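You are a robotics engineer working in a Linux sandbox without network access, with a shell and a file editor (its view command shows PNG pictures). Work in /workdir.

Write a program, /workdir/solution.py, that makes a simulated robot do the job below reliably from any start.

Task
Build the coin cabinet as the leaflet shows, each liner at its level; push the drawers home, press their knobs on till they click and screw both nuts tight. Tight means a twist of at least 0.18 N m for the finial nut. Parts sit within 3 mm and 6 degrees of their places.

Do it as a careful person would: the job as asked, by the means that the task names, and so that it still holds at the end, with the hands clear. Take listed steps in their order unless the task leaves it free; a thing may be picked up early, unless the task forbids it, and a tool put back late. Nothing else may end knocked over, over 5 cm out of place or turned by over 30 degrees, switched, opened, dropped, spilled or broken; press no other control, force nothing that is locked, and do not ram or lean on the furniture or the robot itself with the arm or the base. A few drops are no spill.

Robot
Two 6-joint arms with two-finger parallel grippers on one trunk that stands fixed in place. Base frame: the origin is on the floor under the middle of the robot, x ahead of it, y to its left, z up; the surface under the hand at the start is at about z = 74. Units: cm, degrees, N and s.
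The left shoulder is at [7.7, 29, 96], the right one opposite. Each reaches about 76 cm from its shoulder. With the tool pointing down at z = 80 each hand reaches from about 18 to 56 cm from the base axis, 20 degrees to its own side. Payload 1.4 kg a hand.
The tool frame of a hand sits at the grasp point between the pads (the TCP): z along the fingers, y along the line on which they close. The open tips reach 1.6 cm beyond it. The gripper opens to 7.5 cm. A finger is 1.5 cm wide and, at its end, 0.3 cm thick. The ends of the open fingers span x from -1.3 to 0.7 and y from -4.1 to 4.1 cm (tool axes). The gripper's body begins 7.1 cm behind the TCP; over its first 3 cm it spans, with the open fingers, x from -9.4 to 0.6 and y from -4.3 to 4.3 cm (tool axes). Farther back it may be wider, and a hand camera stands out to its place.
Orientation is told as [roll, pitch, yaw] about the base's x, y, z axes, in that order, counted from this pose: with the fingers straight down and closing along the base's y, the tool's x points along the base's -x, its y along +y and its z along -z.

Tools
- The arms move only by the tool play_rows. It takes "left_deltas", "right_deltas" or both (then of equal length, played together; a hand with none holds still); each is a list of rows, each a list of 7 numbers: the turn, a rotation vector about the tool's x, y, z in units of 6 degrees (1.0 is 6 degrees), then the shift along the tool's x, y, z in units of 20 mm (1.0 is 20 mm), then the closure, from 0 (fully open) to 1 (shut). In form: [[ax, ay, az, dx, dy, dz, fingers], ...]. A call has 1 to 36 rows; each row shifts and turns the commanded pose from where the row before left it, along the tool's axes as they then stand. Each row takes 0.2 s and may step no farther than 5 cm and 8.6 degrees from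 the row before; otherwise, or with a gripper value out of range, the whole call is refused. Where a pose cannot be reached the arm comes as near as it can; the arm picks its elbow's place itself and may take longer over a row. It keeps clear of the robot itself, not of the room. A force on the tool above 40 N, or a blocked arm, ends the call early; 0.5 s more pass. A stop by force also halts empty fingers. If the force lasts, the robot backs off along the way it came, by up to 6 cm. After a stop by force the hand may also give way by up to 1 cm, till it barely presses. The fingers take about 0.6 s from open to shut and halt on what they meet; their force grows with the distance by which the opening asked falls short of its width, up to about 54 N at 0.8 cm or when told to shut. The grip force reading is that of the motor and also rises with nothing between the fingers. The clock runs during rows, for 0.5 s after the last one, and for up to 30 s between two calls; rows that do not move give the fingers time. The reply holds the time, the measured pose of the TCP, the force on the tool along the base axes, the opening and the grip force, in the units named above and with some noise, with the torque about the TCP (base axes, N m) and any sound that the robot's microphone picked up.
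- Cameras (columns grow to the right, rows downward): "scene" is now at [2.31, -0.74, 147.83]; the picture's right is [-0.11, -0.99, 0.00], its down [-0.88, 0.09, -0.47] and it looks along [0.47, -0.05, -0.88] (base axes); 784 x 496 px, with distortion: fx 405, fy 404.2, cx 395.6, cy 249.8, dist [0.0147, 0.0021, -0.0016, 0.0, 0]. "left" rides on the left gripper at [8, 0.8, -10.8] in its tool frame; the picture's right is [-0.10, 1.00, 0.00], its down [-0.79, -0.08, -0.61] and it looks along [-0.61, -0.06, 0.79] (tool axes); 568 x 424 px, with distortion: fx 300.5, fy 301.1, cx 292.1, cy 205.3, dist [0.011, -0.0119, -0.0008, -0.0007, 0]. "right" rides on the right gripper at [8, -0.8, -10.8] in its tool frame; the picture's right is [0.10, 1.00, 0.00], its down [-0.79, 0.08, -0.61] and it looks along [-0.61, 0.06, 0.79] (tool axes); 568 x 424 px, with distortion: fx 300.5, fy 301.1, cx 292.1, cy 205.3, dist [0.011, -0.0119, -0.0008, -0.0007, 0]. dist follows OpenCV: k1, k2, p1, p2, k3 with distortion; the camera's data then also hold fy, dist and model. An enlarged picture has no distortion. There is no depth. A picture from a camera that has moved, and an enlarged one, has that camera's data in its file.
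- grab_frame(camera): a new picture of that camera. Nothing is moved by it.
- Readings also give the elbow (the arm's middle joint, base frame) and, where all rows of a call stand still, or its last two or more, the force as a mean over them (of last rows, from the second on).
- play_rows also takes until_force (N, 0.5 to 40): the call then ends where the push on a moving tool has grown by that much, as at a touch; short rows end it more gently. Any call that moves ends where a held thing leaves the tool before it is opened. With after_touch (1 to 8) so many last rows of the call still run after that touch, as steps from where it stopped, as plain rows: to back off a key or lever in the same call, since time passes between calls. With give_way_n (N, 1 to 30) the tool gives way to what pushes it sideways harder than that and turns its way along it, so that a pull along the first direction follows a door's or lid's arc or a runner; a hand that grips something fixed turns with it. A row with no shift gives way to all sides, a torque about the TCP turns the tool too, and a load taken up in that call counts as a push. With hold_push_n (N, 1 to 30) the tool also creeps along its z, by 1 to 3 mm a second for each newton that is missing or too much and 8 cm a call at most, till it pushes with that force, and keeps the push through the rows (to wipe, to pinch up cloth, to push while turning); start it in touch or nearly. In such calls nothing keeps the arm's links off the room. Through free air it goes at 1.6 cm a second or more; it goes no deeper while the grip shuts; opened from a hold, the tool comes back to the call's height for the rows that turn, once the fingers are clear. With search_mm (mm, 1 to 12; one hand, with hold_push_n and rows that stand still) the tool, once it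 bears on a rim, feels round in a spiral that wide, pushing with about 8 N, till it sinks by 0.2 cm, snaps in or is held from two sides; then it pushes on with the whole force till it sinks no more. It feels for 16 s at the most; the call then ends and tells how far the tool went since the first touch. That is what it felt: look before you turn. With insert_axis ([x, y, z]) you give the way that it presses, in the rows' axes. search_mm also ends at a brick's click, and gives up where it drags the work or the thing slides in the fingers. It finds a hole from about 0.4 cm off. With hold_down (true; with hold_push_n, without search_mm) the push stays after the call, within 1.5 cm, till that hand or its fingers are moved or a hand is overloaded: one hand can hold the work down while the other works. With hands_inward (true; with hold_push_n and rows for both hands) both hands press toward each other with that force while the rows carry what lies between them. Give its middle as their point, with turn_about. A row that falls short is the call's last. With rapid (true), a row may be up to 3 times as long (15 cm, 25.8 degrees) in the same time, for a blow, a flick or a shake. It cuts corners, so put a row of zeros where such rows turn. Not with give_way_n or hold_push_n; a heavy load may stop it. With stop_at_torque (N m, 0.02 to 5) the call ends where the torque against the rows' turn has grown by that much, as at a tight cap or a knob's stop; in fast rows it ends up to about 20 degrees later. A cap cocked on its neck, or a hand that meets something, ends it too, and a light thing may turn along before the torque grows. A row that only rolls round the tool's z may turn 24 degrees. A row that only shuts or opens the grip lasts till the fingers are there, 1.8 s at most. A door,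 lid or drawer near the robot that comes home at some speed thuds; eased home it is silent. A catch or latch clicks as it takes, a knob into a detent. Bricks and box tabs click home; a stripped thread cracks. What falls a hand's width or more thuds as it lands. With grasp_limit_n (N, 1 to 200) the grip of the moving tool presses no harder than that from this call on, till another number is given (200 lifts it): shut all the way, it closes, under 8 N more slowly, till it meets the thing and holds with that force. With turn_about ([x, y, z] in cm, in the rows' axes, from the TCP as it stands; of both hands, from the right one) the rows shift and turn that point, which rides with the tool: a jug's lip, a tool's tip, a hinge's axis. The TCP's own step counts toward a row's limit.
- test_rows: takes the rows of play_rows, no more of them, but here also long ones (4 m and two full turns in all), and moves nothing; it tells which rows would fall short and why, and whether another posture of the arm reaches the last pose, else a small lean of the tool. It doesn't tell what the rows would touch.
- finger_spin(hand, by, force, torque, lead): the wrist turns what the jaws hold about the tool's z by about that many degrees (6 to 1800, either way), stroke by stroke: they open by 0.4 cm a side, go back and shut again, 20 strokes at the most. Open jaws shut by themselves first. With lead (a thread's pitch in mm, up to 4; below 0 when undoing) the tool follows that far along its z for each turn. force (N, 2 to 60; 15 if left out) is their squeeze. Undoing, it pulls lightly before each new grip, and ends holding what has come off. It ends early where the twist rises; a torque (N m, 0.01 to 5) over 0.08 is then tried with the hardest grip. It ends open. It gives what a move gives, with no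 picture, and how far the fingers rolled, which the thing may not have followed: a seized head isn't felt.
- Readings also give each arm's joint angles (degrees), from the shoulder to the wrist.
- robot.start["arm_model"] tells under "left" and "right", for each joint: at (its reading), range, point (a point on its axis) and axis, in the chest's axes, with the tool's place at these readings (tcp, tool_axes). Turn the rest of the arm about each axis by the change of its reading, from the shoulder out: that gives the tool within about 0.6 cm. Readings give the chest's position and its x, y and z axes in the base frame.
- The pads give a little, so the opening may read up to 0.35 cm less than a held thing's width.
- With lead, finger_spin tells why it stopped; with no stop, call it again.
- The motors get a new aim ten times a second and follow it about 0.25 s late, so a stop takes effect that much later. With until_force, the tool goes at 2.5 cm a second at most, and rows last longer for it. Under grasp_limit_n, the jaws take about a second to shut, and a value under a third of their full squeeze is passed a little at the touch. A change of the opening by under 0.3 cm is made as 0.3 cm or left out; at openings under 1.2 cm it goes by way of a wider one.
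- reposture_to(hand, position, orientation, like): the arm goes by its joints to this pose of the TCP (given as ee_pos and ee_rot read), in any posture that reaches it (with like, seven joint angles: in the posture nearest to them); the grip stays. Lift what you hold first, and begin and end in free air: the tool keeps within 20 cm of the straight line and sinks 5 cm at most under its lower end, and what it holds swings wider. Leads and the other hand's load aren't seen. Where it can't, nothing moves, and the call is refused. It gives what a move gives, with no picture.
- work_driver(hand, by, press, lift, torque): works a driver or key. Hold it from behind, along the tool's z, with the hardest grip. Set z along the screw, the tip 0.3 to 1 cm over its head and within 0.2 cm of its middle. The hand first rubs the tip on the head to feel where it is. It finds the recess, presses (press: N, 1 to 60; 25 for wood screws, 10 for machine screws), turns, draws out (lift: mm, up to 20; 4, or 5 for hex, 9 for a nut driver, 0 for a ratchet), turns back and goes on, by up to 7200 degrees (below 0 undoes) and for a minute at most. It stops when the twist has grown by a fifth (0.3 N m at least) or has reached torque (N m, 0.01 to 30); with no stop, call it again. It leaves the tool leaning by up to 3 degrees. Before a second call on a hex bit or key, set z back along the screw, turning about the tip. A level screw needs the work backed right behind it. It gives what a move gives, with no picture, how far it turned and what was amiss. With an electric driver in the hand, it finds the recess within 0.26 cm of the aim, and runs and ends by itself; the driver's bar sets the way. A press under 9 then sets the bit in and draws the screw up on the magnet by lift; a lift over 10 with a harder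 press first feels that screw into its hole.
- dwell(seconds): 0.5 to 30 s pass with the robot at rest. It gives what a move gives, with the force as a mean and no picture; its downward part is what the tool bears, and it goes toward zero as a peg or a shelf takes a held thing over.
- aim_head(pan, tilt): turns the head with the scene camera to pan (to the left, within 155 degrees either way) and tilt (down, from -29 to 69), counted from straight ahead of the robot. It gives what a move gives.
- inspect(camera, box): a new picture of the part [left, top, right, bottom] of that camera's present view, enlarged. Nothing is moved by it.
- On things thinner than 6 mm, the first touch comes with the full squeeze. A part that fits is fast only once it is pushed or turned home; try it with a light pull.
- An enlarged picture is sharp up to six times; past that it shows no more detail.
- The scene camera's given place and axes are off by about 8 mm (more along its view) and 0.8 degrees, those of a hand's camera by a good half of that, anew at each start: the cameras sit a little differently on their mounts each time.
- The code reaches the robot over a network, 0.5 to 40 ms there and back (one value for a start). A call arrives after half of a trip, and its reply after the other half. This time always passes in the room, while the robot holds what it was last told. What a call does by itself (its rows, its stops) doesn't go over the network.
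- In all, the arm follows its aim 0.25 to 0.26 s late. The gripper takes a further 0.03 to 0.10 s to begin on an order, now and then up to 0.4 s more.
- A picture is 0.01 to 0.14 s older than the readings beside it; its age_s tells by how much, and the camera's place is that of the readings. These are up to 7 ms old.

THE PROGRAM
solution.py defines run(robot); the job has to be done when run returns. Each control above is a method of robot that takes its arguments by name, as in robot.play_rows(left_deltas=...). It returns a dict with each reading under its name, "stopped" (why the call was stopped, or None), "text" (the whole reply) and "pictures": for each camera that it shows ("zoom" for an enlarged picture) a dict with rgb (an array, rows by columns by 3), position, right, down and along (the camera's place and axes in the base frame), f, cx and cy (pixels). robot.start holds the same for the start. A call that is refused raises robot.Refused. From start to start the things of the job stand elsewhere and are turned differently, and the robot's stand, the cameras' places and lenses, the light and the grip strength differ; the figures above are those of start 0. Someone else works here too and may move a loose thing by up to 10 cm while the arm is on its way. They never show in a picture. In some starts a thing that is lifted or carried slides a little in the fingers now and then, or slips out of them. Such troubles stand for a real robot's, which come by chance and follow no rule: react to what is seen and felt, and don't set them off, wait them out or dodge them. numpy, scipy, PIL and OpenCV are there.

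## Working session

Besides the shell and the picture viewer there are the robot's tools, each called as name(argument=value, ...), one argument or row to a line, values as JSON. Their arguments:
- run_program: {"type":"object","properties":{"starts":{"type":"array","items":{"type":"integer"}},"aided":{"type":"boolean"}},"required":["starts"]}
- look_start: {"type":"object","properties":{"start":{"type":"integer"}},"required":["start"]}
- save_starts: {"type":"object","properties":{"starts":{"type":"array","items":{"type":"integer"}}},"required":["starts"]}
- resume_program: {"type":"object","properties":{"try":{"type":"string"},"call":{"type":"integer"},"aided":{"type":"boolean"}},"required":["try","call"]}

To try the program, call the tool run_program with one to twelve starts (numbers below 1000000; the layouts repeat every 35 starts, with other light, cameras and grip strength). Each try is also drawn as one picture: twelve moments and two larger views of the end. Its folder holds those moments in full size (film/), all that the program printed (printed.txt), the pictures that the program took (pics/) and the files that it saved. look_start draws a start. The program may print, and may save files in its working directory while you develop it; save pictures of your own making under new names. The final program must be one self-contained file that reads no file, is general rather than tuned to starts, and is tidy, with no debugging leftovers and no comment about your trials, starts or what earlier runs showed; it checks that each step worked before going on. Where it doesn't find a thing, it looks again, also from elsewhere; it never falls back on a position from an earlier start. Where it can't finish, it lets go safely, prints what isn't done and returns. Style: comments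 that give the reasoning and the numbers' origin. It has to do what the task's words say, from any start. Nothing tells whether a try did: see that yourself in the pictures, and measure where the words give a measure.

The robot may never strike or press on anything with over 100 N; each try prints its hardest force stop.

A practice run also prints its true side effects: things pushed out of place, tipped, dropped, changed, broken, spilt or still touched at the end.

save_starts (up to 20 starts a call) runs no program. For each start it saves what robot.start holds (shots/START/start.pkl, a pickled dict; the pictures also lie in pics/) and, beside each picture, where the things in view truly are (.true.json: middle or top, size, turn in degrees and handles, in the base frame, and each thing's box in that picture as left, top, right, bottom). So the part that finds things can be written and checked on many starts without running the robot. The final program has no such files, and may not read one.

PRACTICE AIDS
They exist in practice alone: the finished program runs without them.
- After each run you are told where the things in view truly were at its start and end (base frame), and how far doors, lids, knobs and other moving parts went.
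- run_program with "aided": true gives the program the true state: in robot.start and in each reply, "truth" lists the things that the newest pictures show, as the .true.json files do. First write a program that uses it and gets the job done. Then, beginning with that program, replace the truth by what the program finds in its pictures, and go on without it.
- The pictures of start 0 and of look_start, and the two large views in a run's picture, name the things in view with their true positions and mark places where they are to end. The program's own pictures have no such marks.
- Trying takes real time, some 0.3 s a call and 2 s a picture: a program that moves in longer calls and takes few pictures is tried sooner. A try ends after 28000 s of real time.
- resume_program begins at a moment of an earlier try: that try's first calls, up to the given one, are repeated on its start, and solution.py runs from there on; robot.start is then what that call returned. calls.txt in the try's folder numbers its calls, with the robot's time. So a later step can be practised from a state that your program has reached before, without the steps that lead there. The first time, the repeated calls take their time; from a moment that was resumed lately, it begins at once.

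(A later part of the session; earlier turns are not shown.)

```bash
cd /workdir && cat src/i_grips*
```

```text
# ---------------------------------------------------------------------------
# Ways to hold each part, and the choice of arm, grip and, if need be, a place to change grip
# ---------------------------------------------------------------------------
SPARE = 0.4         # the least gap between an opened finger and the part
PANELS = {'left side': 1.2, 'right side': 1.2, 'back': 3.0, 'board': 1.8}    # cm that clear their holders


class Grip:
    """The tool's pose in a part's frame, the width between the fingers, and how much it is disliked.

    back is how far the hand draws back along its fingers to be well clear of the part. A grip that is
    not firm will do to move a part, but not to fit it.
    """

    def __init__(self, T, width, cost, back=2.8, firm=True):
        self.T, self.width, self.cost, self.back, self.firm = T, width, cost, back, firm
        # As a last resort a finger may brush against something.
        self.least_room = 0.05 if firm else -0.2


def drawn_back(T, distance):
    """One tool pose or many, drawn back along the fingers."""
    return shifted(T, -np.asarray(distance)[..., None] * T[..., :3, 2])


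def pinches(tips, across, tilts, width, cost=0.0, down=-EZ, firm=True):
    """Grips that close along across and reach down to one of the tips, leaning by the tilts."""
    grips = []
    for tip, tilt, y in itertools.product(tips, tilts, (across, -across)):
        z = rot(across, tilt) @ down
        # A leaning finger reaches the tip with its lower corner, 0.72 cm from its middle.
        end = tip + 0.72 * np.clip(tilt / 30, -1, 1) * np.cross(across, z)
        T = pose(end - FINGERTIP * z, np.c_[np.cross(y, z), y, z])
        grips.append(Grip(T, width, cost + 0.3 * (tilt / 60) ** 2, firm=firm))
    return grips


def grip_table():
    leans, fine = range(-75, 76, 15), range(-60, 61, 5)
    # A side is held above its upper rail, the drawer's front above the liner.
    side = pinches([(x, 0, 9.5) for x in (-3.5, -1, 2)], EY, leans, 1.32)
    liner = pinches([(0, 0, 0.85)], EX, leans[1:-1], 0.42) + pinches([(0, 0, 0.85)], EY, leans[1:-1], 2.7, 1, firm=False)
    table = {
        'left side': side, 'right side': side,
        'back': pinches([(0, y, 9.6) for y in (-3, -1.5, 0, 1.5, 3)], EX, fine, 0.5),
        'drawer': [g for y in (-3.7, -2, 0, 2, 3.7) for g in pinches([(0.395, y, 1.3)], EX, leans[1:-1], 0.79, 0.03 * abs(y))]
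        + pinches([(9.33, 0, 0.87)], EX, leans[2:-2], 0.48, 0.8)
        + pinches([(x, y, 0.87) for x in (4, 7) for y in both(5.475)], EY, leans[2:-2], 0.51, 0.8),
        'top': pinches([(-0.83, 0, 1.45)], EX, leans[1:-1], 3.86) + pinches([(-0.83, 0, 1.45)], EY, leans[1:-1], 5.92, 0.1),
        'board': pinches([(0, y, 2.3) for y in (-2.5, 0, 2.5)], EX, fine, 0.6),
        # At the end of its reach the hand lies so flat that its camera leaves only the nut's upper part to hold.
        'nut': pinches([(0, 0, 0.35)], EY, (-45, -30, 0, 30, 45), NUT_WIDTH)
        + pinches([(-0.3, 0, 0.75)], EY, (49, 53), NUT_WIDTH, 1, firm=False)
        # One that has tumbled is taken from whichever side is up.
        + [grip for down in (rot(EY, tilt) @ -EZ for tilt in range(60, 181, 15))
           for grip in pinches([0.8 * EZ + 0.6 * down], EY, (0,), NUT_WIDTH, 1, down, False)],
        # A knob is taken from the side at which it may lie uppermost.
        # One that lies in a tight place may be taken barely below its middle or by its two ends,
        # and one that stands on its head from the side of its pin.
        'knob': pinches([(-0.62, 0, 1.25)], EY, (-15, 0, 15), 1.8, down=-EX)
        + pinches([(-0.62, 0, 1.5)], EY, (-55, -50, -45, -40, -35, -25), 1.8, down=-EX)
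        + pinches([(-0.15, 0, 1.0)], EY, (-30, -15, 0, 15, 30), 1.8, 1.5, -EX, False)
        + pinches([(-0.62, 0, 0.55)] + [(-0.15, y, 0.55) for y in (-0.4, 0, 0.4)], EZ, (0,), 2.5, 2, -EX, False)
        + pinches([(-0.3, 0, 0.9)], EY, (45, 55), 1.8, 1.5, -EX, False),
        **dict.fromkeys(WELL_RADII, liner)}
    backs = np.arange(2.8, 7, 0.5)
    for kind, grips in table.items():
        def room(grip, opening, distances):
            balls = hand_balls(opening)
            T = np.array([drawn_back(grip.T, d) for d in distances])
            return clearance(placed(balls, T), balls[:, 3], [Body(kind, SHAPES[kind])])

        # Drop the grips for which the hand would run into the part itself, or takes long to get clear of it.
        table[kind] = []
        for grip in grips:
            clear = room(grip, 0, backs) > 0.7
            if clear.any() and (kind in ('nut', 'knob') or room(grip, grip.width + 2 * SPARE, (0, 1, 2)).min() > 0.1):
                grip.back = backs[clear.argmax()]
                table[kind].append(grip)
    return table


def squeezes():
    """Last resorts for a knob that has rolled to the wall. The fingers close at any angle to it, and turn it if they
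    do not hold it. Only a lean of about 38 degrees keeps the camera off the wall and the hand's heel off the table."""
    z, r = SHAPES['knob'].profile.T
    grips = []
    for angle in range(0, 180, 10):
        across = rot(EX, angle) @ EZ
        lo, hi = (z * across[2] - r * abs(across[1])).min(), (z * across[2] + r * abs(across[1])).max()
        middle = 0.95 * EZ + ((lo + hi) / 2 - 0.95 * across[2]) * across - 0.72 * EX
        tips = [middle + offset * np.cross(EX, across) for offset in (-0.5, 0, 0.5)]
        grips += pinches(tips, across, (-38, -20, 20, 38), hi - lo, abs(wrap(angle, 90)) / 15, -EX, False)
    return grips


def ribs(kind):
    """Grips for a side that lies on its outer face: across two of its rails, or across the strips that guide the back."""
    down = {'left side': EY, 'right side': -EY}[kind]
    return (pinches([(x, 0, 7.4) - 0.7 * down for x in (-2, 0.5)], EZ, (-30, 0, 30), 3.11, 0, down, False)
            + pinches([(4.8, 0, 7.4) - 0.7 * down], EX, (-45, -30, 30, 45), 1.37, 0.7, down, False))


class Scoop(Grip):
    """The pose from which a dipping finger goes under the edge of a panel that lies on its face.

    In the panel's frame, under is the hand's way in, and rise the way by which it then lifts that edge
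    until the panel lies in line with the fingers, and can be held with the grip final.
    """
    SPARE = 1.1     # the upper finger has to clear the panel's face

    def __init__(self, final, corner, inward, up, length, depth, dip):
        self.final, self.under = final, (depth + 0.7) * inward
        tilt = rot(np.cross(up, inward), dip)
        # The hand overshoots a little, since that only pushes the panel along.
        self.rise = length * (inward - tilt @ inward) - self.SPARE * up + 0.8 * inward
        T = pose(corner - self.under, tilt) @ pose(self.SPARE * up - corner) @ final.T
        super().__init__(T, final.width + 2 * (self.SPARE - SPARE), final.cost + 1.5 / depth + dip / 60, firm=False)


def scoops(panel, bodies):
    """The ways under the panel's top edge, or its upright ones, for which its rails or other things hold it high enough."""
    lo, hi = panel.shape.lo[0], panel.shape.hi[0]
    k = (hi - lo).argmin()
    up, found = np.eye(3)[k] * np.sign(panel.world[2, k]), []
    for inward, share, depth in itertools.product((-EZ, *both(np.cross(up, EZ))), np.linspace(-0.7, 0.7, 7), (0.6, 1.1, 1.7)):
        corner = (lo + hi) / 2 + (share * np.cross(up, inward) - inward - up) * (hi - lo) / 2
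        for final in pinches([corner + depth * inward + up * (hi - lo) / 2], up, (-30, -15, 0, 15, 30), (hi - lo)[k],
                             0.5 * abs(share), inward, depth > 1 and inward[2] < 0):
            # The fingers have to point downward once the panel stands.
            if final.T[2, 2] < -0.45:
                found += [Scoop(final, corner, inward, up, abs(inward @ (hi - lo)), depth, dip) for dip in (18, 26, 36)]
    balls = hand_balls((hi - lo)[k] + 2 * Scoop.SPARE)
    T = panel.world @ np.array([shifted(s.T, s.under) for s in found])
    lifted = Body('lifted', panel.shape, panel.world @ pose(0.1 * up))
    return [s for s, room in zip(found, clearance(placed(balls, T), balls[:, 3], [lifted, *bodies])) if room > -0.05]


def hooks(kind):
    """Grips that reach forward over the top edge of an upright panel, to pull it along by."""
    lo, hi = SHAPES[kind].bounds
    grips = []
    for y, tilt, lean, roll, facing in itertools.product(
            (-2.5, 0, 2.5), (15, 25, 35), (-40, -20, 0, 20, 40), both(90), (0, 180)):
        R = rot(EZ, facing) @ rot(EY, 180 - tilt) @ rot(EZ, roll) @ rot(EY, lean)
        # The pads meet the panel with their tips on one face and at its top edge on the other.
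        width = (hi[0] - lo[0]) / math.cos(math.radians(tilt)) + 1.5 * math.sin(math.radians(tilt))
        grips.append(Grip(pose((0, y, hi[2] - 0.8) - 0.8 * R[:, 2], R), width, tilt / 30 + abs(lean) / 60 + abs(y) / 8))
    return grips


def pokes():
    """Ways to touch a face that looks along -x with the shut fingers' tips, in the frame of the point touched."""
    grips = []
    for dip, heading, roll in itertools.product(range(15, 91, 15), range(-45, 46, 15), range(0, 360, 90)):
        R = rot(EZ, heading) @ rot(EY, 90 + dip) @ rot(EZ, roll)
        tips = corners((-0.8, -0.3, FINGERTIP), (0.65, 0.3, FINGERTIP)) @ R.T
        foremost = tips[tips[:, 0] > tips[:, 0].max() - 0.01].mean(0)
        # The hand's camera should be in front of the face, to see it.
        blind = R[0] @ (8, 0, -10.8) - foremost[0] > -2
        grips.append(Grip(pose(-foremost, R), 0, abs(heading) / 40 + 0.3 * (roll % 180 > 0) + 2 * blind))
    return grips


def rakes():
    """Ways to lay the shut fingers flat on a thing, with their tips beyond it, in a frame at its top whose x looks away.

    With its camera at the side the hand can lie flatter, and so reach farther, than for any grip.
    """
    turns = [(rot(EY, 180 - tilt) @ rot(EZ, roll), tilt / 10) for tilt in range(54, 70, 3) for roll in both(90)]
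    return [Grip(pose(1.3 * EX - FINGERTIP * R[:, 2], R), 0, cost) for R, cost in turns]


def spinners():
    """Grips for turning a nut. The grasp point lies beside the wrist's axis, so a small lean keeps the wrist
    more still. The nut lies well inside the pads, since at their straight edge it would be squeezed out."""
    return [pinches([(0, 0, 0.35)], EY, (tilt,), NUT_WIDTH)[0].T @ pose((0.35, 0, 0)) for tilt in (-8, 0, -16, 8)]


def twins(kind):
    """The turns about its own z after which a part of this kind looks the same."""
    count = 24 if kind in ('nut', 'knob') else 2 if kind == 'back' or kind in WELL_RADII else 1
    return [flat_pose(0, 0, 0, 360 * i / count) for i in range(count)]


class Stop:
    """A pose in which a part is taken or left, the way out of it (cm, base axes), and its cost.

    twin is the turn of the part that it stands for; short, at a seat, is how far from home the part is left.
    """

    def __init__(self, T, out, cost=0.0, twin=None, short=None):
        self.T, self.out, self.cost, self.twin, self.short = T, np.asarray(out, float), cost, twin, short


def ease(arm, stops, grips, bodies=None, most=300, wary=False):
    """How well the arm can serve each stop with each grip: 0 at best, -inf if not at all.

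    Without bodies only the joints are judged. With them, the most promising pairs are also checked
    for room: on the way in with the part, and on the way out with opened fingers. The other arm
    is taken to make way, unless wary.
    """
    T = np.array([s.T for s in stops])[:, None] @ np.array([g.T for g in grips])
    out = np.array([s.out for s in stops])[:, None]
    back = np.array([g.back for g in grips])
    keys = [drawn_back(T, back * k) for k in (0, 0.5, 1)] + [shifted(T, out * k) for k in (0.3, 0.65, 1)]
    q, slack = arm.backward(np.stack(keys, 2))
    slack = np.where(np.abs(np.diff(q[:, :, [2, 1, 0, 3, 4, 5]], axis=2)).max((2, 3)) < 45, slack.min(2), -1)
    score = np.where(slack > 1.5, -3 * np.exp(-slack / 5), -np.inf) - np.array([s.cost for s in stops])[:, None]
    score -= 2.5 * arm.unlucky(q).max(2)
    score[np.outer([s.short is not None for s in stops], [not g.firm for g in grips])] = -np.inf
    # Poses that put the hand's heel or its camera into the table need no closer check.
    score[(T[..., 2, :3] @ PALM_BALLS[:, :3].T + T[..., 2, 3:] - PALM_BALLS[:, 3]).min(-1) < TABLE_Z - 0.2] = -np.inf
    if bodies is None:
        return score
    # Each grip's best stops come first.
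    order = np.argsort((np.argsort(np.argsort(-score, 0), 0) - 0.1 * score).ravel())[:most]
    pairs = np.array(np.unravel_index(order[np.isfinite(score.ravel()[order])], score.shape)).T
    checked = np.full(score.shape, -np.inf)
    widths = np.array([g.width for g in grips])
    for width in set(widths[pairs[:, 1]]):
        i, j = pairs[widths[pairs[:, 1]] == width].T
        room = arm.room(q[i, j].reshape(-1, 6), bodies, width + 2 * SPARE, wary=wary).reshape(-1, 6).min(1)
        least = np.array([grips[k].least_room for k in j])
        checked[i, j] = np.where(room > least, score[i, j] - 2 * np.exp(-np.maximum(room, least) / 0.25), -np.inf)
    return checked


def pick_stops(part):
    out = PANELS.get(part.kind, 2.0) * EZ if part.way_out is None else part.way_out
    # A round part's turns are counted from the one in which its x is uppermost.
    first = flat_pose(0, 0, 0, math.degrees(math.atan2(part.world[2, 1], part.world[2, 0])) * isinstance(part.shape, Turned))
    return [Stop(part.world @ first @ S, out, twin=first @ S) for S in twins(part.kind)]


def best_grip(arms, stops, grips, bodies, wary=False):
    """The arm and the grip that serve all of the stops best."""
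    score = np.array([ease(arm, stops, grips, bodies, 600, wary).sum(0) - [g.cost for g in grips] for arm in arms if grips])
    if not np.isfinite(score).any():
        raise Trouble('no hand reaches there')
    k, j = np.unravel_index(score.argmax(), score.shape)
    log('GRIP', arms[k].name, score.max(), grips[j].T[:3, 3], 'z', grips[j].T[:3, 2], 'x', grips[j].T[:3, 0])  #DBG
    return arms[k], grips[j]


class Move:
    """One carry: the arm, the grip, and the stops at its two ends."""

    def __init__(self, arm, grip, start, end, score):
        self.arm, self.grip, self.start, self.end, self.score = arm, grip, start, end, score


def best_move(arms, grips, starts, ends, bodies, spots):
    """The best carry from one of the starts to one of the ends, or the first of two by way of a spot.

    The bodies are in the way; spots() lists free places on the table.
    """
    dislike = np.array([g.cost for g in grips])
    take = {arm: ease(arm, starts, grips, bodies, 450) - dislike for arm in arms}
    leave = {arm: ease(arm, ends, grips, bodies) for arm in arms}
    moves = []
    for arm in arms:
        total = take[arm].max(0) + leave[arm].max(0)
        j = total.argmax()
        moves.append(Move(arm, grips[j], starts[take[arm][:, j].argmax()], ends[leave[arm][:, j].argmax()], total[j]))
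    # A change of grip costs about as much as a joint right at its limit.
    detour = 3.0
    if max(m.score for m in moves) < -detour - 1 and (places := spots()):
        def totals(stops, obstacles):
            """Per stop the score of the best pair of carries, and the arm and grip of the first."""
            first, second = np.full((2, len(stops), len(arms), len(grips)), -np.inf)
            for k, arm in enumerate(arms):
                before, after = take[arm].max(0), leave[arm].max(0) - dislike
                used = np.flatnonzero(np.isfinite(np.maximum(before, after)))
                if len(used):
                    there = ease(arm, stops, [grips[j] for j in used], obstacles, 500)
                    first[:, k, used], second[:, k, used] = before[used] + there, after[used] + there
            first, second = first.reshape(len(stops), -1), second.reshape(len(stops), -1)
            return first.max(1) + second.max(1) - detour, first.argmax(1)

        rough = totals(places, None)[0]
        ranked = [places[i] for i in np.argsort(-rough) if np.isfinite(rough[i])]
        for batch in [ranked[:24]] + [ranked[24 + k::max(8, len(ranked) // 24)] for k in range(8)]:
            if batch:
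                total, first = totals(batch, bodies)
                i = total.argmax()
                k, j = divmod(first[i], len(grips))
                moves.append(Move(arms[k], grips[j], starts[take[arms[k]][:, j].argmax()], batch[i], total[i]))
                if total[i] > -detour - 2.5:
                    break
    move = max(moves, key=lambda m: m.score)
    return move if np.isfinite(move.score) else None
```

```bash
cd /workdir && sed -n 1,340p src/j_hands*
```

```text
# ---------------------------------------------------------------------------
# Handling: taking a part, carrying it, feeding it into its seat and letting go
# ---------------------------------------------------------------------------
PARK = np.array([10.0, -30, 95, 80, 0, 0])     # the hand is high, close in and out of the head's view
# The pads fix a held part's place across the fingers; it may slide and swivel between them.
IN_HAND, SLID = spread((0.25, 0.08, 0.25), (0.7, 2.5, 0.7)), spread((0.9, 0.1, 0.9), (1, 10, 1))


def across_sight(doubt, sight):
    """The doubt with little left of it along a level line of sight, where only the apparent size of a thing would tell."""
    sight = np.r_[unit(sight), 0, 0, 0]
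    keep = np.eye(6) - np.clip(1 - 2 * abs(sight[2]), 0, 0.8) * np.outer(sight, sight)
    return keep @ doubt @ keep


class Seat:
    """Where a part goes, and how.

    where() gives its pose from what was last seen of the hosts, a dict of their doubts. It comes in
    against out, a direction in that pose's frame, and meets something that has to fit at each
    of the gates (cm from home). It is let go at one of the shorts (cm from home), after it has
    been lowered by sink. Until just before the first gate it keeps aside by a vector.
    """

    def __init__(self, where, hosts=None, gates=(), out=EZ, shorts=(0,), air=1.0, sink=0.0, aside=(0, 0, 0)):
        self.where, self.hosts, self.gates, self.out, self.shorts = where, hosts or {}, gates, out, shorts
        self.first, self.sink, self.aside = max(gates, default=0), sink, np.array(aside)
        self.hover = max(self.first, 0.3) + air

    def pose(self, depth, twin):
        return self.where() @ pose(depth * self.out + np.interp(depth - self.first, (0.45, 1.1), (0, 1)) * self.aside) @ twin

    def depth(self, part):
        return at(inv(self.where()), part.world[:3, 3]) @ self.out

    def outward(self):
        return self.where()[:3, :3] @ self.out

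    def stops(self, kind):
        return [Stop(self.pose(short, S), self.outward() * (self.hover - short), 0.15 * short, S, short)
                for S in twins(kind) for short in self.shorts]

    def rest(self, depth, twin=np.eye(4)):
        """The pose in which a part that is let go at this depth comes to rest."""
        return shifted(self.pose(depth, twin), -self.sink * EZ)

    def shaken(self):
        """The hosts' doubts after a jolt. What is held in a seat has no more play than before."""
        return {host: doubt if doubt is LOOSE_FIT else 12 * doubt for host, doubt in self.hosts.items()}

    def rests(self, part):
        """The poses in which the part may be left. One that is let go short of home may stay as far in as it has got."""
        depth = np.clip(self.depth(part), 0, max(self.shorts) and max(self.shorts) + 0.5)
        return [self.rest(depth, S) for S in twins(part.kind)]

    def off(self, part):
        """How far the worst corner of the part lies from its place; for a round part, the worst end."""
        points = part.shape.corners * ((0, 0, 1) if isinstance(part.shape, Turned) else 1)
        return np.linalg.norm([at(T, points) - at(part.world, points) for T in self.rests(part)], axis=2).max(1).min()

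    def near(self, part):
        """Whether the part lies within 2 cm of its way in."""
        return np.linalg.norm((part.world - self.pose(np.clip(self.depth(part), 0, self.first), np.eye(4)))[:3, 3]) < 2

    def takes(self, part, within=0.6):
        """Whether the part was seen in its place. If so, its height and tilt are the seat's from now on."""
        if self.off(part) > (within if self.gates else 1.5):
            return False
        T = min(self.rests(part), key=lambda T: apart(T, part.world)[1])
        part.move_to(nudged(T, gap(part.world, T) * (1, 1, 0, 0, 0, 1)))
        return True


class Hands(Bench):
    def __init__(self, robot):
        super().__init__(robot)
        self.grips = grip_table()

    def clicked(self):
        """Whether a knob has been heard to snap in during the present step."""
        return 'snap' in self.link.heard

    def travel(self, arm, goal, must=True):
        """Go to the posture through free air. Returns whether there was a way."""
        cargo = upright = None
        if arm.held:
            cargo = np.vstack([skin(p, arm.tool.T) for p in self.parts if arm.tool in p.lineage()])
            upright = arm.held.T[:3, 2] if arm.held.kind == 'drawer' else None
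        way = arm.route(goal, self.obstacles(arm.tool), arm.opening, cargo, upright)
        if way is None and must:
            raise Trouble(f'the {arm.name} arm has no free way')
        if way is None:
            return False
        arm.follow(way[1:], 12 if arm.held else 18)
        log('travel', arm.name, len(way) - 1, 'legs to', arm.tool.T[:3, 3], goal.round(), 'lag', arm.aim - arm.q)  #DBG
        return True

    def nearest(self, point):
        return min(self.arms, key=lambda arm: np.linalg.norm(arm.base - point))

    def park(self, arm):
        goal = PARK * (arm.side, 1, 1, 1, 1, 1)
        if np.abs(arm.q - goal).max() > 4:
            self.travel(arm, goal)

    def get_bearings(self, arm, tray):
        """The readings are some degrees off; views of the tray from well above it show by how much."""
        for yaws, lean in (((0, 20, 40), 10), ((-50, -35, -20, 50, 70), -10)):
            q, slack = arm.backward(np.array([pose((min(tray.T[0, 3] - 6, 38), np.clip(tray.T[1, 3], -34, 34), 97),
                                                   rot(EZ, arm.side * yaw) @ rot(EY, 180 + lean)) for yaw in yaws]))
            self.travel(arm, q[(np.minimum(slack, 5) - 0.01 * np.arange(len(q)) - 5 * arm.unlucky(q)).argmax()])
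            if not self.look([arm], {}):
                raise Trouble(f'the {arm.name} hand does not recognise its tray')
        log('errors', arm.errors[:6] * (1, 1, 1, 57, 57, 57), arm.errors[6:])  #DBG

    def best_opening(self, arm, part, T, grip):
        """The opening that leaves the fingers most room as they come to the pose T or leave it."""
        q, width = arm.reach([drawn_back(T, d) for d in spaced(0, grip.back, 1)]), grip.width
        bodies = self.obstacles(part) if isinstance(part.shape, Turned) else self.obstacles()
        spares = np.minimum([SPARE, 0.55, 0.7, 0.9], (FULL_OPENING - width) / 2)
        room = [min(arm.room(q, bodies, width + 2 * s, wary=False).min(), s) + 0.1 * s for s in spares]
        return width + 2 * spares[np.argmax(room)]

    def see_loose(self, arm, part):
        """Measure a part that lies before the hand."""
        around = at(part.world, corners(part.shape.bounds[0] - 1, part.shape.bounds[1] + 1))
        aslant = part.fallen or part.kind in WELL_RADII and part.world[2, 2] < math.cos(math.radians(2))
        doubt = resting(0.3, 2.5, 0.4 if aslant else 0.06)
        if not (isinstance(part.shape, Turned) and part.parent is None):
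            seen = self.look([arm], {part: doubt}, around, around if isinstance(part.shape, Turned) else None)
            part.doubted = not seen
        # Half of a small round outline finds some edge in any attitude, so a fit that is less than good has to beat the others.
        elif not (seen := self.look([arm], {part: across_sight(doubt, part.middle - arm.camera.world[:3, 3])}, around, around, 0.78)):
            point, before = part.middle, part.T
            self.measure([arm], {})
            if not self.spot(part, [part.T, *self.attitudes(part.kind, *point[:2])], None, (0.4, 8), 0.58):
                self.false_leads.append(point)
            elif part.T[:3, 2] @ before[:3, 2] > math.cos(math.radians(15)):
                part.T, seen = unspun(part.T, before), True
        if not seen or part.kind == 'knob' and self.lies_reversed(part):
            raise Trouble(f'the {part.name} is not where or as it was')

    def close_on(self, arm, part, grip, hold, force=200):
        """Bring the fingers round the part, by sight, and shut them. hold() is the hand's pose for that."""
        def short(distance):
            return drawn_back(hold(), distance)

        opening = self.best_opening(arm, part, hold(), grip)
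        arm.open_to(opening)
        self.travel(arm, arm.reach(short(grip.back)))
        for _ in range(3):
            self.see_loose(arm, part)
            far = arm.miss(short(grip.back), TIPS) > 0.8
            arm.settle(short(grip.back), within=0.2, tries=2)
            if not far:
                break
        # A knob that is nudged rolls far, so the room is judged again from close by.
        if part.kind == 'knob' and arm.room(arm.reach([short(1), hold()]), self.obstacles(part), grip.width + 2 * SPARE,
                                            wary=False).min() < grip.least_room - 0.1:
            raise Trouble(f'there is no room for that grip on the {part.name}')
        if abs(opening - (better := self.best_opening(arm, part, hold(), grip))) > 0.3:
            arm.open_to(better)
        arm.slide(short(0.4))
        arm.settle(hold(), within=0.1, tries=4)
        log(' at grip, miss', gap(arm.tool.T, hold()) * (1, 1, 1, 57, 57, 57), 'opening %.2f' % opening)  #DBG
        self.pinch(arm, part, grip, force)

    def pinch(self, arm, part, grip, force):
        opening = arm.opening
        arm.open_to(0, grasp_limit_n=force)
        log(' closed', arm.opening)  #DBG
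        if not max(grip.width - (0.4 if force == 200 else 1), grip.width / 3) < arm.opening < grip.width + 0.3:
            arm.open_to(opening)
            arm.slide(drawn_back(arm.tool.T, grip.back))
            raise Trouble(f'the fingers missed the {part.name}')

    def take(self, part, move):
        arm, grip, stop = move.arm, move.grip, move.start
        part.T = part.T @ stop.twin
        log('TAKE', part.name, arm.name, 'score %.1f' % move.score, 'tcp', grip.T[:3, 3], 'z', grip.T[:3, 2], 'x', grip.T[:3, 0], 'to', move.end and (move.end.T[:3, 3], round(yaw_of(move.end.T))))  #DBG
        self.park(arm.other)
        self.close_on(arm, part, grip, lambda: part.world @ grip.T)
        part.attach(arm.tool)
        arm.held, arm.grip, part.way_out = part, grip, None
        # The pads have squared the part up; only its place along them and its swivel stay as they were.
        off = part.T @ grip.T
        part.T = pose(off[:3, 3] * (1, 0, 1), rot(EY, math.degrees(rotvec(off)[1]))) @ inv(grip.T)
        arm.slide(shifted(arm.tool.T, stop.out + 0.3 * EZ), 4)
        self.check_grip(arm)

    def scoop(self, panel):
        """Take up a panel that lies on its face, and is too wide for the fingers."""
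        def choose(arms):
            return best_grip(arms, [Stop(panel.T, 4 * EZ)], scoops(panel, self.obstacles(panel)), self.obstacles(panel))

        arm, way = choose(self.arms)
        self.park(arm.other)
        arm.open_to(way.width + 2 * SPARE)
        # The head alone hardly tells how high it lies, so the choice is made again after a close look.
        for _ in range(3):
            self.travel(arm, arm.reach(drawn_back(panel.T @ way.T, way.back)))
            self.see_loose(arm, panel)
            way = choose([arm])[1]
            if arm.miss(drawn_back(panel.T @ way.T, way.back), TIPS) < 1:
                break
        log('SCOOP', arm.name, panel.T[:3, 3], way.final.T[:3, 3], way.final.T[:3, 2], way.under, way.rise, (panel.T @ way.T)[:3, 2])  #DBG
        # The finger is pressed lightly on what lies below, to get as far under the edge as may be.
        T = shifted(panel.T @ way.T, -0.1 * EZ)
        arm.settle(drawn_back(T, way.back), within=0.3, tries=1)
        arm.settle(T, within=0.1, tries=3)
        log('  before', gap(arm.tool.T, T) * (1, 1, 1, 57, 57, 57), arm.force)  #DBG
        arm.slide(shifted(arm.tool.T, panel.T[:3, :3] @ (way.under + 0.6 * unit(way.under))), 2)
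        log('  under', gap(arm.tool.T, T) * (1, 1, 1, 57, 57, 57), arm.force, snap([arm.view(), self.head_view(at(panel.T, panel.shape.corners))], [panel], self.things()))  #DBG
        arm.slide(shifted(arm.tool.T, panel.T[:3, :3] @ way.rise), 3)
        log('  risen', gap(arm.tool.T, T) * (1, 1, 1, 57, 57, 57), arm.force, snap([arm.view(), self.head_view(at(panel.T, panel.shape.corners))], [panel], self.things()))  #DBG
        self.pinch(arm, panel, way.final, 200)
        arm.held, arm.grip, panel.parent, panel.T = panel, way.final, arm.tool, inv(way.final.T)
        arm.slide(shifted(arm.tool.T, 2.5 * EZ), 4)
        self.check_grip(arm)
        self.look([arm], {panel: SLID}, at(panel.world, panel.shape.corners))

    def play_both(self, aims):
        """Run both arms through as many aims. Returns why they were stopped, if they were."""
        for i in range(0, len(aims[0]), 36):
            rows = {arm.name + '_deltas': arm.rows(own[i:i + 36]) for arm, own in zip(self.arms, aims)}
            if stopped := self.left.heed(self.link.call('play_rows', **rows)):
                self.right.aim = self.right.q
                return stopped
        return None

    def land(self, height, patience):
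        """Lower both hands in small steps, each until it is at the height or has fallen behind its steps by patience."""
        asked = np.array([arm.tool.T[2, 3] for arm in self.arms])
        for _ in range(18):
            now = np.array([arm.tool.T[2, 3] for arm in self.arms])
            steps = 0.3 * ((now > height) & (now - asked < patience))
            log('  land', now - height, now - asked)  #DBG
            if not steps.any():
                break
            self.play_both([[arm.aim + arm.reach(shifted(arm.tool.T, -step * EZ)) - arm.q] for arm, step in zip(self.arms, steps)])
            asked -= steps

    def carry_plinth(self, goal, height):
        """Lift the plinth by both rods, since it would swing round one, and set it down at the goal.

        The hands hold the rods at the height and keep their bearing; the rods roll between the pads.
        """
        plinth, lift = self.plinth, 3.5 * EZ
        midway = nudged(plinth.T, gap(goal, plinth.T) / 2)
        holds = []
        for arm in self.arms:
            rod = (0, arm.side * math.copysign(ROD_Y, midway[1, 1]), height)
            # The hands come from their own sides, so that the arms keep apart when the rods stand in a row.
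            grips = [Grip(pose(R=rot(EZ, -arm.side * heading) @ rot(EY, 90 + dip)), 0.5, max(0, 60 - heading) / 15, 3.3)
                     for heading in range(20, 81, 10) for dip in (15, 30, 45)]
            stops = [Stop(pose(at(T, rod)), lift) for T in (plinth.T, midway, goal)]
            grip = best_grip([arm], stops, grips, self.obstacles(plinth))[1]
            holds.append(lambda T, rod=rod, grip=grip: pose(at(T, rod)) @ grip.T)
            self.close_on(arm, plinth, grip, lambda: holds[-1](plinth.T))
        lags = np.zeros((2, 3))
        for way in ([plinth.T, shifted(plinth.T, lift), shifted(goal, lift)], [shifted(goal, lift), shifted(goal, 1.5 * EZ)]):
            way = [T for A, B in zip(way, way[1:]) for T in line(A, B, 0.9)]
            stopped = self.play_both([arm.reach([shifted(hold(T), lag * min(1, (i + 1) / 3)) for i, T in enumerate(way)])
                                      for arm, hold, lag in zip(self.arms, holds, lags)])
            if stopped:
                break
            # The load pulls the hands off their aims; that is made up for on the way down.
            lags[:, :2] = np.mean([(hold(way[-1]) - arm.tool.T)[:2, 3] for arm, hold in zip(self.arms, holds)], 0)
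        # A rod may have slid down in the fingers, so the last stretch goes by feel. After a stop the joints' play comes first.
        self.land(TABLE_Z + height, 0.9 if stopped else 0.5)
        log(' carried', *[gap(a.tool.T, h(goal)) * (1, 1, 1, 57, 57, 57) for a, h in zip(self.arms, holds)], [a.opening for a in self.arms])  #DBG
        # Where the hands have got to tells where the plinth is, also if they were stopped on the way.
        left, right = (arm.tool.T[:3, 3] for arm in self.arms)
        along = (left - right) * np.sign(midway[1, 1])
        plinth.T = flat_pose(*(left + right)[:2] / 2, TABLE_Z, math.degrees(math.atan2(-along[0], along[1])))
        for arm in self.arms:
            arm.relax()
        for arm in self.arms:
            arm.open_to(3)
            arm.slide(drawn_back(arm.tool.T, 4))
        if not self.look(self.arms, {plinth: 9 * NUDGED}, at(plinth.T, plinth.shape.corners)):
            raise Trouble('the plinth is not seen where it was set down')

    def check_grip(self, arm):
        if not arm.holds():
            part, arm.held = arm.held, None
            part.attach(None)
            part.found = False
            raise Trouble(f'the {part.name} has slipped out of the {arm.name} hand')

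    def spots(self, part, barred=()):
        """Free, level places between and on the trays where the part can wait, clear of the barred bodies."""
        frame, stops, lo, hi = self.between, [], *part.shape.bounds
        # A flat part may jut a little over the table's edge; a round one keeps away from it.
        edge = TABLE_FRONT + (2.5 if isinstance(part.shape, Turned) else -2)
        for x, y in itertools.product((-18, *range(-16, 17, 4)), range(-56, 41, 4)):
            point = at(frame, (x, y, 0))
            level = self.level_at(point)
            for yaw, tilt in itertools.product(range(0, 360, 30), {'knob': [90], 'nut': [0, 90, 122]}.get(part.kind, [0])):
                T = tilted(part.kind, *point[:2], level, yaw, tilt) if tilt else \
                    flat_pose(*point[:2], level, yaw) @ pose(-(lo + hi) / 2 * (1, 1, 0))
                outline = at(T, corners(lo - 0.7, hi + 0.7))
                if all(self.level_at(c) == level for c in outline[::2]) and at(inv(frame), outline)[:, 0].min() > edge:
                    stops.append(Stop(T, 1.5 * EZ, 0.01 * abs(y) + tilt / 200 * (part.kind == 'nut'), np.eye(4)))
        balls = skin(part, part.world)
        others = [b for b in self.obstacles(part) if b not in (self.fixtures['table'], *self.trays.values())]
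        centres = placed(balls, np.array([s.T for s in stops]))
        room = clearance(centres, balls[:, 3], others + self.holders + list(barred))
        # Open places are tried first, since the hand needs far more room than the part.
        for stop, space in zip(stops, clearance(centres.mean(1, keepdims=True), np.zeros(1), others, 12.0)):
            stop.cost += 0.05 * (12 - space)
        return [s for s, r in zip(stops, room) if r > 1.0]

    def set_aside(self, part, spots):
        move = self.plan(part, spots, list) if spots else None
        if move is None:
            raise Trouble(f'there is no place to set the {part.name} aside')
        self.take(part, move)
        self.set_down(move.arm, move.end)

    def best_stop(self, arm, stops):
        """The stop that the arm serves best with the grip that it has, or None."""
        grip = Grip(inv(arm.held.T), arm.grip.width, 0, arm.grip.back, arm.grip.firm)
        score = ease(arm, stops, [grip], self.obstacles(arm.tool))[:, 0]
        return stops[score.argmax()] if np.isfinite(score.max()) else None

    def plan(self, part, ends, spots):
        grips = self.grips[part.kind] + (ribs(part.kind) if part.fallen and part in self.sides else [])
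        return best_move(self.arms, grips, pick_stops(part), ends, self.obstacles(part), spots)

    def set_down(self, arm, spot):
        self.put(arm, Seat(lambda: spot.T, out=spot.T[2, :3]), Stop(spot.T, spot.out, twin=spot.twin, short=0), None)

    def fetch(self, part, seat):
        """Get the part into a hand that can take it to the seat. Returns that arm and its stop there."""
        for _ in range(4):
            arm, spot = next((a for a in self.arms if a.held is part), None), None
            ends = seat.stops(part.kind)
            if arm is None:
                move = self.plan(part, ends, lambda: self.spots(part))
```

```bash
cd /workdir && wc -l runs/056_start101/dbg.txt && grep -n "CHECKPOINT\|DROPPED\|SIDE\|SCOOP\|scoop\|stand \|there is\|no hand" runs/056_start101/dbg.txt | head -60; cat runs/056_start101/printed.txt | head -40
```

```text
470 runs/056_start101/dbg.txt
1:=== CHECKPOINT lay 0 call 223 real 1 t None
10:DROPPED [41.59 30.66 77.39] 90 -60
113:SIDE [42.59 31.09 76.96] [-0.15  0.03 -0.99] [-0.97 -0.2   0.14] #2 c255
119:SCOOP left [42.65 31.15 76.9 ] [ 1.11  0.   12.05] [ 0.5   0.   -0.87] [-0.  -0.  -2.4] [ 0.   -5.95 -3.09] [ 0.51  0.65 -0.57]
169:=== CHECKPOINT lay 1 call 319 real 87 t 395.7
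177:DROPPED [45.79 44.65 77.5 ] 100 -60
281:SIDE [45.13 43.66 77.61] [ 0.01 -0.   -1.  ] [-1.    0.   -0.01] #14 c349
287:SCOOP left [45.2  43.74 77.51] [-6.65  0.    4.78] [ 0.87  0.   -0.5 ] [ 1.3 -0.  -0. ] [ 2.9  -5.37  0.  ] [ 0.5   0.7  -0.51]
294:TROUBLE stand 1 there is no place to change the grip on the right side 
312:SIDE [42.05 38.97 96.57] [-0.18 -0.55 -0.81] [-0.94  0.34 -0.02] #19 c386
313:TROUBLE stand 1 there is no place to change the grip on the right side 
331:SIDE [41.94 38.81 96.51] [-0.18 -0.56 -0.81] [-0.94  0.34 -0.03] #20 c405
332:TROUBLE stand 1 there is no place to change the grip on the right side 
350:SIDE [41.87 38.82 96.39] [-0.18 -0.57 -0.8 ] [-0.94  0.34 -0.03] #21 c424
351:TROUBLE stand 1 there is no place to change the grip on the right side 
369:SIDE [41.87 38.75 96.35] [-0.19 -0.58 -0.79] [-0.94  0.35 -0.03] #22 c443
370:TROUBLE stand 1 there is no place to change the grip on the right side 
388:SIDE [41.92 38.6  96.39] [-0.18 -0.59 -0.79] [-0.94  0.35 -0.04] #23 c462
389:TROUBLE stand 1 there is no place to change the grip on the right side 
407:SIDE [41.9  38.61 96.26] [-0.19 -0.59 -0.78] [-0.94  0.35 -0.04] #24 c481
408:TROUBLE stand 1 there is no place to change the grip on the right side 
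426:SIDE [41.97 38.59 96.31] [-0.19 -0.6  -0.78] [-0.93  0.35 -0.05] #25 c500
427:TROUBLE stand 1 there is no place to change the grip on the right side 
445:SIDE [41.95 38.52 96.34] [-0.19 -0.61 -0.77] [-0.93  0.35 -0.05] #26 c519
446:TROUBLE stand 1 there is no place to change the grip on the right side 
464:SIDE [41.93 38.51 96.37] [-0.19 -0.61 -0.77] [-0.93  0.35 -0.05] #27 c538
465:TROUBLE stand 1 there is no place to change the grip on the right side 
466:=== CHECKPOINT end call 538 real 266 t 524.2
stand 0 True
stand 1: there is no place to change the grip on the right side
stand 1: there is no place to change the grip on the right side
stand 1: there is no place to change the grip on the right side
stand 1: there is no place to change the grip on the right side
stand 1: there is no place to change the grip on the right side
stand 1: there is no place to change the grip on the right side
stand 1: there is no place to change the grip on the right side
stand 1: there is no place to change the grip on the right side
stand 1: there is no place to change the grip on the right side
stand 1: there is no place to change the grip on the right side
stand 1 False
tidying up: no hand reaches there
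```

```bash
cd /workdir && sed -n 340,650p src/j_hands*
```

```text
                move = self.plan(part, ends, lambda: self.spots(part))
                if move is None and isinstance(part.shape, Turned):
                    # The head alone may misjudge how it lies; and one that has tumbled may need more carries to get the right way up.
                    if self.watch(self.nearest(part.middle), part.middle, [part]):
                        self.see_loose(self.nearest(part.middle), part)
                    move = self.plan(part, self.spots(part), list)
                if move is None and part.kind == 'knob':
                    stop = pick_stops(part)[0]
                    move = Move(*best_grip(self.arms, [stop], squeezes(), self.obstacles(part)), stop, None, 0)
                if move is None and part.fallen:
                    self.scoop(part)
                    continue
                if move is None:
                    raise Trouble(f'no hand can bring the {part.name} to its place')
                self.take(part, move)
                arm, spot = move.arm, None if move.end in ends else move.end
            if spot is None:
                end = self.best_stop(arm, seat.stops(part.kind))
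                if end is not None:
                    return arm, end
                spot = self.best_stop(arm, self.spots(part))
                if spot is None:
                    raise Trouble(f'there is no place to change the grip on the {part.name}')
            self.set_down(arm, spot)
        raise Trouble(f'no grip on the {part.name} suits its place')

    def watch(self, arm, point, subjects=(), postures=(), distances=(7, 11, 16), outward=EZ):
        """Bring the free hand's camera to where it sees the point from another side than the head does.

        The subjects should show round the point, from its outward side, and the other arm needs room at each of its postures.
        """
        turns = [rot(EZ, azimuth) @ rot(EY, 90 + dip) @ rot(EZ, roll)
                 for azimuth in range(-120, 121, 15) for dip in (10, 30, 50, 70) for roll in range(0, 360, 45)]
        # These places in the tool's frame show in the free half of the picture, well beyond the fingertips.
        T = np.array([pose(point, R) @ pose((0.45 * (d - 7), 0, -d)) for R in turns for d in distances])
        q, slack = arm.backward(T)
        eyes = at_many(T, arm.camera.T[:3, 3])
        sine = np.linalg.norm(np.cross(unit(point - eyes), unit(point - self.head.T[:3, 3])), axis=1)
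        score = sine - 0.02 * np.linalg.norm(point - eyes, axis=1) - 0.0005 * np.abs(q - arm.q).sum(1) - 0.5 * arm.unlucky(q)
        score -= 0.8 * np.clip(0.3 - unit(eyes - point) @ outward, 0, 1)
        order = [k for k in np.argsort(-score) if slack[k] > 8 and sine[k] > 0.5][:400]
        worker, here = arm.other, arm.other.q
        for worker.q in [*postures, here]:
            worker.tool.T = worker.forward(worker.q)[1]
            order = [k for k, room in zip(order, arm.room(q[order], self.obstacles(), FULL_OPENING)) if room > 1.25] if order else []
        centres, radii = worker.balls()
        marks = [at(s.world, s.shape.outline(at(inv(s.world), self.head.T[:3, 3]))[0]) for s in subjects]
        marks = [m[np.argsort(np.linalg.norm(m - point, axis=1))[:300:6]] for m in marks]

        def shown(eye, points):
            rays = unit(points - eye)
            along = np.clip((centres - eye) @ rays.T, 0, np.linalg.norm(points - eye, axis=1))
            cut = (np.linalg.norm(eye + along[..., None] * rays - centres[:, None], axis=2) < radii[:, None]).any(0)
            return np.mean(~cut & ~hidden(points, eye, self.things()))

        order = sorted(order[:90], key=lambda k: -score[k] - 0.4 * sum(math.log(shown(eyes[k], m) + 0.02) for m in marks))
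        arm.open_to(FULL_OPENING)
        for k in order[:3]:
            log(' watch', arm.name, 'from', eyes[k] - point, 'sine %.2f' % sine[k], [round(shown(eyes[k], m), 2) for m in marks])  #DBG
            try:
                if self.travel(arm, q[k], must=False):
                    return True
            except Trouble:
                arm.taboos.append(q[k])
                raise
        return False

    def nose(self, part, seat, twin):
        """The corners of the end that goes in first, in the part's frame."""
        return part.shape.corners[np.argsort(part.shape.corners @ (twin[:3, :3].T @ seat.out))[:4]]

    def see_held(self, arms, seat, points, shaken=False):
        """Measure the held part against its hosts, with a close look at these points of it. Returns whether it was seen.

        Hosts that have been shaken may lie well off their places.
        """
        self.check_grip(arms[0])
        part = arms[0].held
        around = at(part.world, corners(points.min(0) - 2, points.max(0) + 2))
        hosts, before, pivot = seat.shaken() if shaken else seat.hosts, part.T, np.array([-0.4, 0, 0.8])
        if self.look(arms, {**hosts, part: IN_HAND}, around, around if isinstance(part.shape, Turned) else None):
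            # A knob that is seen clear of the pads has been taken for something behind it.
            if part.kind != 'knob' or at(part.T, [(0, 0, 0.4), (0, 0, 1.5)])[:, 2].min() < FINGERTIP:
                return True
            part.T = before
            return self.measure(arms, {**hosts, part: IN_HAND / 25}, 0.3)
        # The part may have swivelled about the middle of the pads. A few edges would match in any pose.
        for angle in (0, 20, -20, 40, -40):
            part.T = pose(pivot, rot(EY, angle)) @ pose(-pivot) @ before
            if self.measure(arms, {**seat.shaken(), part: SLID}, 0.62 if angle else 0.5, least=40):
                return True
        # What the fingers hide is taken to lie in them as before.
        part.T = before
        return sum(Trace(view, part, self.things(), 0).count for view in self.views) < 40 and self.measure(arms, hosts)

    def line_up(self, arms, seat, twin, within):
        """Hold the part just clear of its seat and square to it, by sight."""
        arm, part = arms[0], arms[0].held
        for _ in range(4):
            # A part can be set down by feel alone.
            if not self.see_held(arms, seat, self.nose(part, seat, twin)) and seat.gates:
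                raise Trouble(f'the {part.name} or its place is not seen')
            goal, points = seat.pose(seat.hover, twin) @ inv(part.T), at(part.T, self.nose(part, seat, twin))
            miss = arm.miss(goal, points)
            log('  line up: miss %.2f' % miss, gap(part.world, seat.pose(seat.hover, twin)) * (1, 1, 1, 57, 57, 57))  #DBG
            arm.settle(goal, points, within, 3)
            if miss < 3 * within:
                break

    def astray(self, arm, seat, twin):
        """How far the held part's nose lies beside its way in, at the worst corner."""
        part = arm.held
        return arm.miss(seat.pose(seat.depth(part), twin) @ inv(part.T), at(part.T, self.nose(part, seat, twin)))

    def step(self, arm, seat, twin, stride, steer):
        """Move the held part in by the stride and take out the share steer of its sideways error."""
        part = arm.held
        now = seat.depth(part)
        here, *ahead = arm.reach([seat.pose(d, twin) @ inv(part.T) for d in spaced(now, now - stride, 1)])
        arm.play(arm.paced(arm.aim + ahead - here + steer * (here - arm.q), 4))
        log('   step %.2f -> %.2f astray %.2f' % (stride, seat.depth(part), self.astray(arm, seat, twin)), gap(inv(seat.where()) @ part.world, inv(seat.where()) @ seat.pose(seat.depth(part), twin)) * (1, 1, 1, 57, 57, 57), 'lag', (arm.aim - arm.q).round(1), 'F', arm.force)  #DBG
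        self.check_grip(arm)
        return now - seat.depth(part)

    def feed(self, arm, seat, twin, depth, stride, steer, patience):
        """Move the held part in to the depth. Returns False if something stops it.

        patience is by how many cm the part may fall behind its steps; 0.1 cm is 2 to 3 N downward.
        Sideways the arm is softer, and both the steps and the patience grow with that.
        """
        owed, scale = 0.0, np.clip(arm.softness(seat.outward(), arm.tool.T[:3, 3]) / 0.1, 1, 3)
        while (left := seat.depth(arm.held) - depth) > 0.04:
            asked = min(stride * math.sqrt(scale), left + 0.02 + owed)
            owed = max(0, owed + asked - self.step(arm, seat, twin, asked, steer))
            if owed > patience * scale:
                return False
            # A long part that has caught with one corner swivels in the fingers and pushes the hand aside.
            if 1 < seat.depth(arm.held) < seat.first and self.astray(arm, seat, twin) > 0.75:
                raise Trouble(f'the {arm.held.name} has caught')
        return True

    def wiggle(self, arm, seat, twin, radius):
        """Rub the part round on what stops it, in three widening turns, until it sinks in."""
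        part = arm.held
        now = seat.depth(part)
        nose = at(part.world, self.nose(part, seat, twin).mean(0))
        push = arm.lead(-2.5 * seat.outward(), nose)
        # The arm is stiff upward, so a level seat gets half the radius that way.
        sideways = seat.where()[:3, 1]
        across = np.cross(seat.outward(), sideways) * (1, 1, 0.5)
        for shares in np.linspace(0, 1, 36).reshape(3, 12):
            poses = []
            for share in shares:
                angle, r = 6 * np.pi * share, radius * (0.4 + 0.6 * share)
                T = seat.where() @ pose(now * seat.out, rot(seat.out, 3 * r * math.sin(1.6 * angle))) @ twin @ inv(part.T)
                poses.append(shifted(T, r * (math.cos(angle) * across + math.sin(angle) * sideways)))
            # While the joints keep moving, their friction cancels out: the spiral needs no lead but the push.
            arm.play(arm.reach(poses) + push)
            log('   wiggle %.2f: %.2f' % (radius, seat.depth(part)), gap(inv(seat.where()) @ part.world, inv(seat.where()) @ seat.pose(seat.depth(part), twin)) * (1, 1, 1, 57, 57, 57), 'lag', (arm.aim - arm.q).round(1), 'F', arm.force)  #DBG
            if now - seat.depth(part) > 0.15:
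                break
        arm.play(arm.paced([arm.reach(seat.pose(seat.depth(part), twin) @ inv(part.T)) + push], 4))

    def pass_gate(self, arm, seat, twin, gate, steer):
        """Ease the part through a place where it has to fit. Returns whether it went through."""
        beyond = max(gate - 0.6, gate / 2)
        for radius in (0.6, 0.9, 1.2, None):
            if self.feed(arm, seat, twin, beyond, 0.17, steer, 0.3 if radius == 0.6 else 0.4) or self.clicked():
                return True
            if radius:
                self.wiggle(arm, seat, twin, radius)
        return False

    def feed_in(self, arm, seat, stop):
        """Take the part from its hover through the gates and home. Returns whether it got there."""
        part, twin, first = arm.held, stop.twin, seat.first
        # The joints take up their play on the way down; the last errors go just above the first gate.
        self.feed(arm, seat, twin, first + 0.3, 0.25, 0.7, 1.2)
        for _ in range(5 * bool(seat.gates)):
            if self.astray(arm, seat, twin) > 0.08 and seat.depth(part) > first + 0.05:
                self.step(arm, seat, twin, 0.02, 0.7)
        for gate in seat.gates:
            if gate < first and not self.feed(arm, seat, twin, gate + 0.25, 0.8, 0.2, 0.7):
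                return False
            if not self.pass_gate(arm, seat, twin, gate, 0.3 if gate == first else 0):
                return False
        self.feed(arm, seat, twin, stop.short + 0.3, 0.8, 0.3 * bool(seat.sink), 0.7)
        # A part that goes all the way is fed on until it bears on its seat; sideways that would shove the host along.
        self.feed(arm, seat, twin, stop.short or (-0.6 if seat.outward()[2] > 0.5 else -0.15), 0.17, 0, 0.25)
        if seat.depth(part) > stop.short + 0.3:
            return False
        if seat.sink:
            rest = seat.rest(seat.depth(part))
            self.feed(arm, Seat(lambda: rest), twin, 0, 0.25, 0, 0.6)
        return True

    def let_go(self, arm, host):
        part = arm.held
        arm.relax()
        part.attach(host)
        arm.held = None
        arm.open_to(self.best_opening(arm, part, arm.tool.T, arm.grip))
        arm.slide(drawn_back(arm.tool.T, arm.grip.back + 0.3))

    def looks_home(self, arms, seat, stop):
        """A host that slid away under the push would have felt the same as a part that went in."""
        part = arms[0].held
        self.see_held(arms, seat, part.shape.corners)
        log('  fed in: off %.2f' % seat.off(part))  #DBG
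        return seat.off(part) < 0.55

    def put(self, arm, seat, stop, host, finish=None):
        """Carry the held part to its seat, feed it in and let go. finish() fastens it or checks on it before that."""
        part, twin, arms = arm.held, stop.twin, [arm]
        log('PUT', part.name, arm.name, seat.where()[:3, 3], stop.short)  #DBG
        self.travel(arm, arm.reach(seat.pose(seat.hover + 0.4, twin) @ inv(part.T)))
        if seat.gates:
            way = [seat.pose(d, twin) @ inv(part.T) for d in spaced(seat.hover, stop.short, 5)]
            mouth = at(seat.pose(seat.gates[0], twin), self.nose(part, seat, twin).mean(0))
            postures = list(arm.reach(way + [drawn_back(way[-1], arm.grip.back)]))
            if self.watch(arm.other, mouth, [part, *seat.hosts], postures, outward=seat.outward()):
                arms.append(arm.other)
        for _ in range(4):
            self.line_up(arms, seat, twin, 0.12 if seat.gates else 0.3)
            clear = arm.tool.T
            # After a stop by force the part is drawn out as after any other failure, if it is still held.
            try:
                if self.feed_in(arm, seat, stop) and (finish is None or finish(arms, seat, stop)):
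                    break
            except Trouble:
                if not arm.held:
                    raise
            self.check_grip(arm)
            if self.clicked():
                break
            arm.relax()
            fed = max(seat.hover - seat.depth(part), (clear - arm.tool.T)[:3, 3] @ seat.outward())
            arm.slide(shifted(arm.tool.T, seat.outward() * (fed + 0.5)), 4)
            seen = self.see_held(arms, seat, part.shape.corners, shaken=True)
            log('  drawn out', seen, seat.depth(part))  #DBG
            # A pin that has stuck in its hole draws the drawer along; the fingertips will press it on.
            if seen and part.kind == 'knob' and seat.depth(part) < 0.8 * PIN_LENGTH:
                break
        else:
            raise Trouble(f'the {part.name} does not go in')
        self.let_go(arm, host)
        around = at(part.world, part.shape.corners)
        seen = (self.look(arms, {**seat.hosts, part: spread(0.15, 1)}, around, around if isinstance(part.shape, Turned) else None)
                or self.measure(arms, {**seat.shaken(), part: spread(0.3, 2)}))
        log(' placed', part.name, seen, 'off %.2f' % seat.off(part), gap(inv(seat.where()) @ part.world, inv(seat.where()) @ seat.pose(stop.short, twin)) * (1, 1, 1, 57, 57, 57))  #DBG
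        if not (seen and seat.takes(part)):
            raise Trouble(f'the {part.name} is not seen in its place')

    def find_in_seat(self, part, seat, host):
        """Look for a part that was let go or lost near its seat. Returns whether it is home there.

        One that has stuck on its way in counts as loose again.
        """
        arm, last = self.nearest(seat.where()[:3, 3]), part.world
        part.found, part.parent = True, host
        part.move_to(seat.rest(0))
        arms = [arm] * self.watch(arm, part.middle, [part], outward=seat.outward())
        around = at(part.world, part.shape.corners)
        self.look(arms, seat.hosts or {self.plinth: NUDGED}, around, around if isinstance(part.shape, Turned) else None)
        doubt = spread(0.15 + 0.4 * np.abs(host.world[:3, :3].T @ seat.outward()), 2)
        for depth in spaced(0, seat.first, 1.2):
            part.move_to(seat.rest(depth))
            if self.measure(arms, {**seat.hosts, part: doubt}, SEEN):
                # A side that has fallen down its rod may stand on the rim of its recess, 0.3 cm too high.
                if seat.takes(part, 0.3 if part in self.sides else 0.6):
                    return True
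                part.way_out = seat.outward() * (seat.hover - seat.depth(part))
                part.attach(None)
                return False
        part.T, part.parent, part.found = last, None, False
        return False

    def push(self, body, point, seat, beyond, doubt, finish=None):
        """Push the body into its seat, and try to by beyond, with the fingertips at this point of its front.

        finish() may press on from there.
        """
        def see():
            if not self.look([arm], {**seat.hosts, body: doubt}, at(body.world, body.shape.corners)):
                raise Trouble(f'the {body.name} is not seen')

        # The room is judged with the body at home and the fingers a little short of it.
        now, way_out = body.world, seat.outward() * (seat.depth(body) + 1)
        body.move_to(seat.where())
        try:
            arm, grip = best_grip(self.arms, [Stop(seat.pose(0.4, pose(point)), way_out)], pokes(), self.obstacles())
        finally:
            body.move_to(now)
        poke = pose(point) @ grip.T
        self.park(arm.other)
        arm.open_to(0, grasp_limit_n=20)
        self.travel(arm, arm.reach(seat.pose(seat.depth(body) + 1.3, poke)))
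        see()
        arm.settle(seat.pose(seat.depth(body) + 0.6, poke), within=0.2, tries=2)
        arm.slide(seat.pose(0.3, poke), 3)
        arm.settle(seat.pose(-beyond, poke), within=0.08, tries=4)
        log(' pushed', gap(arm.tool.T, seat.pose(0, poke)) * (1, 1, 1, 57, 57, 57), arm.force)  #DBG
        if finish:
            finish(arm)
        arm.relax()
        arm.slide(seat.pose(2.5, poke))
        body.move_to(seat.where())
        see()
```

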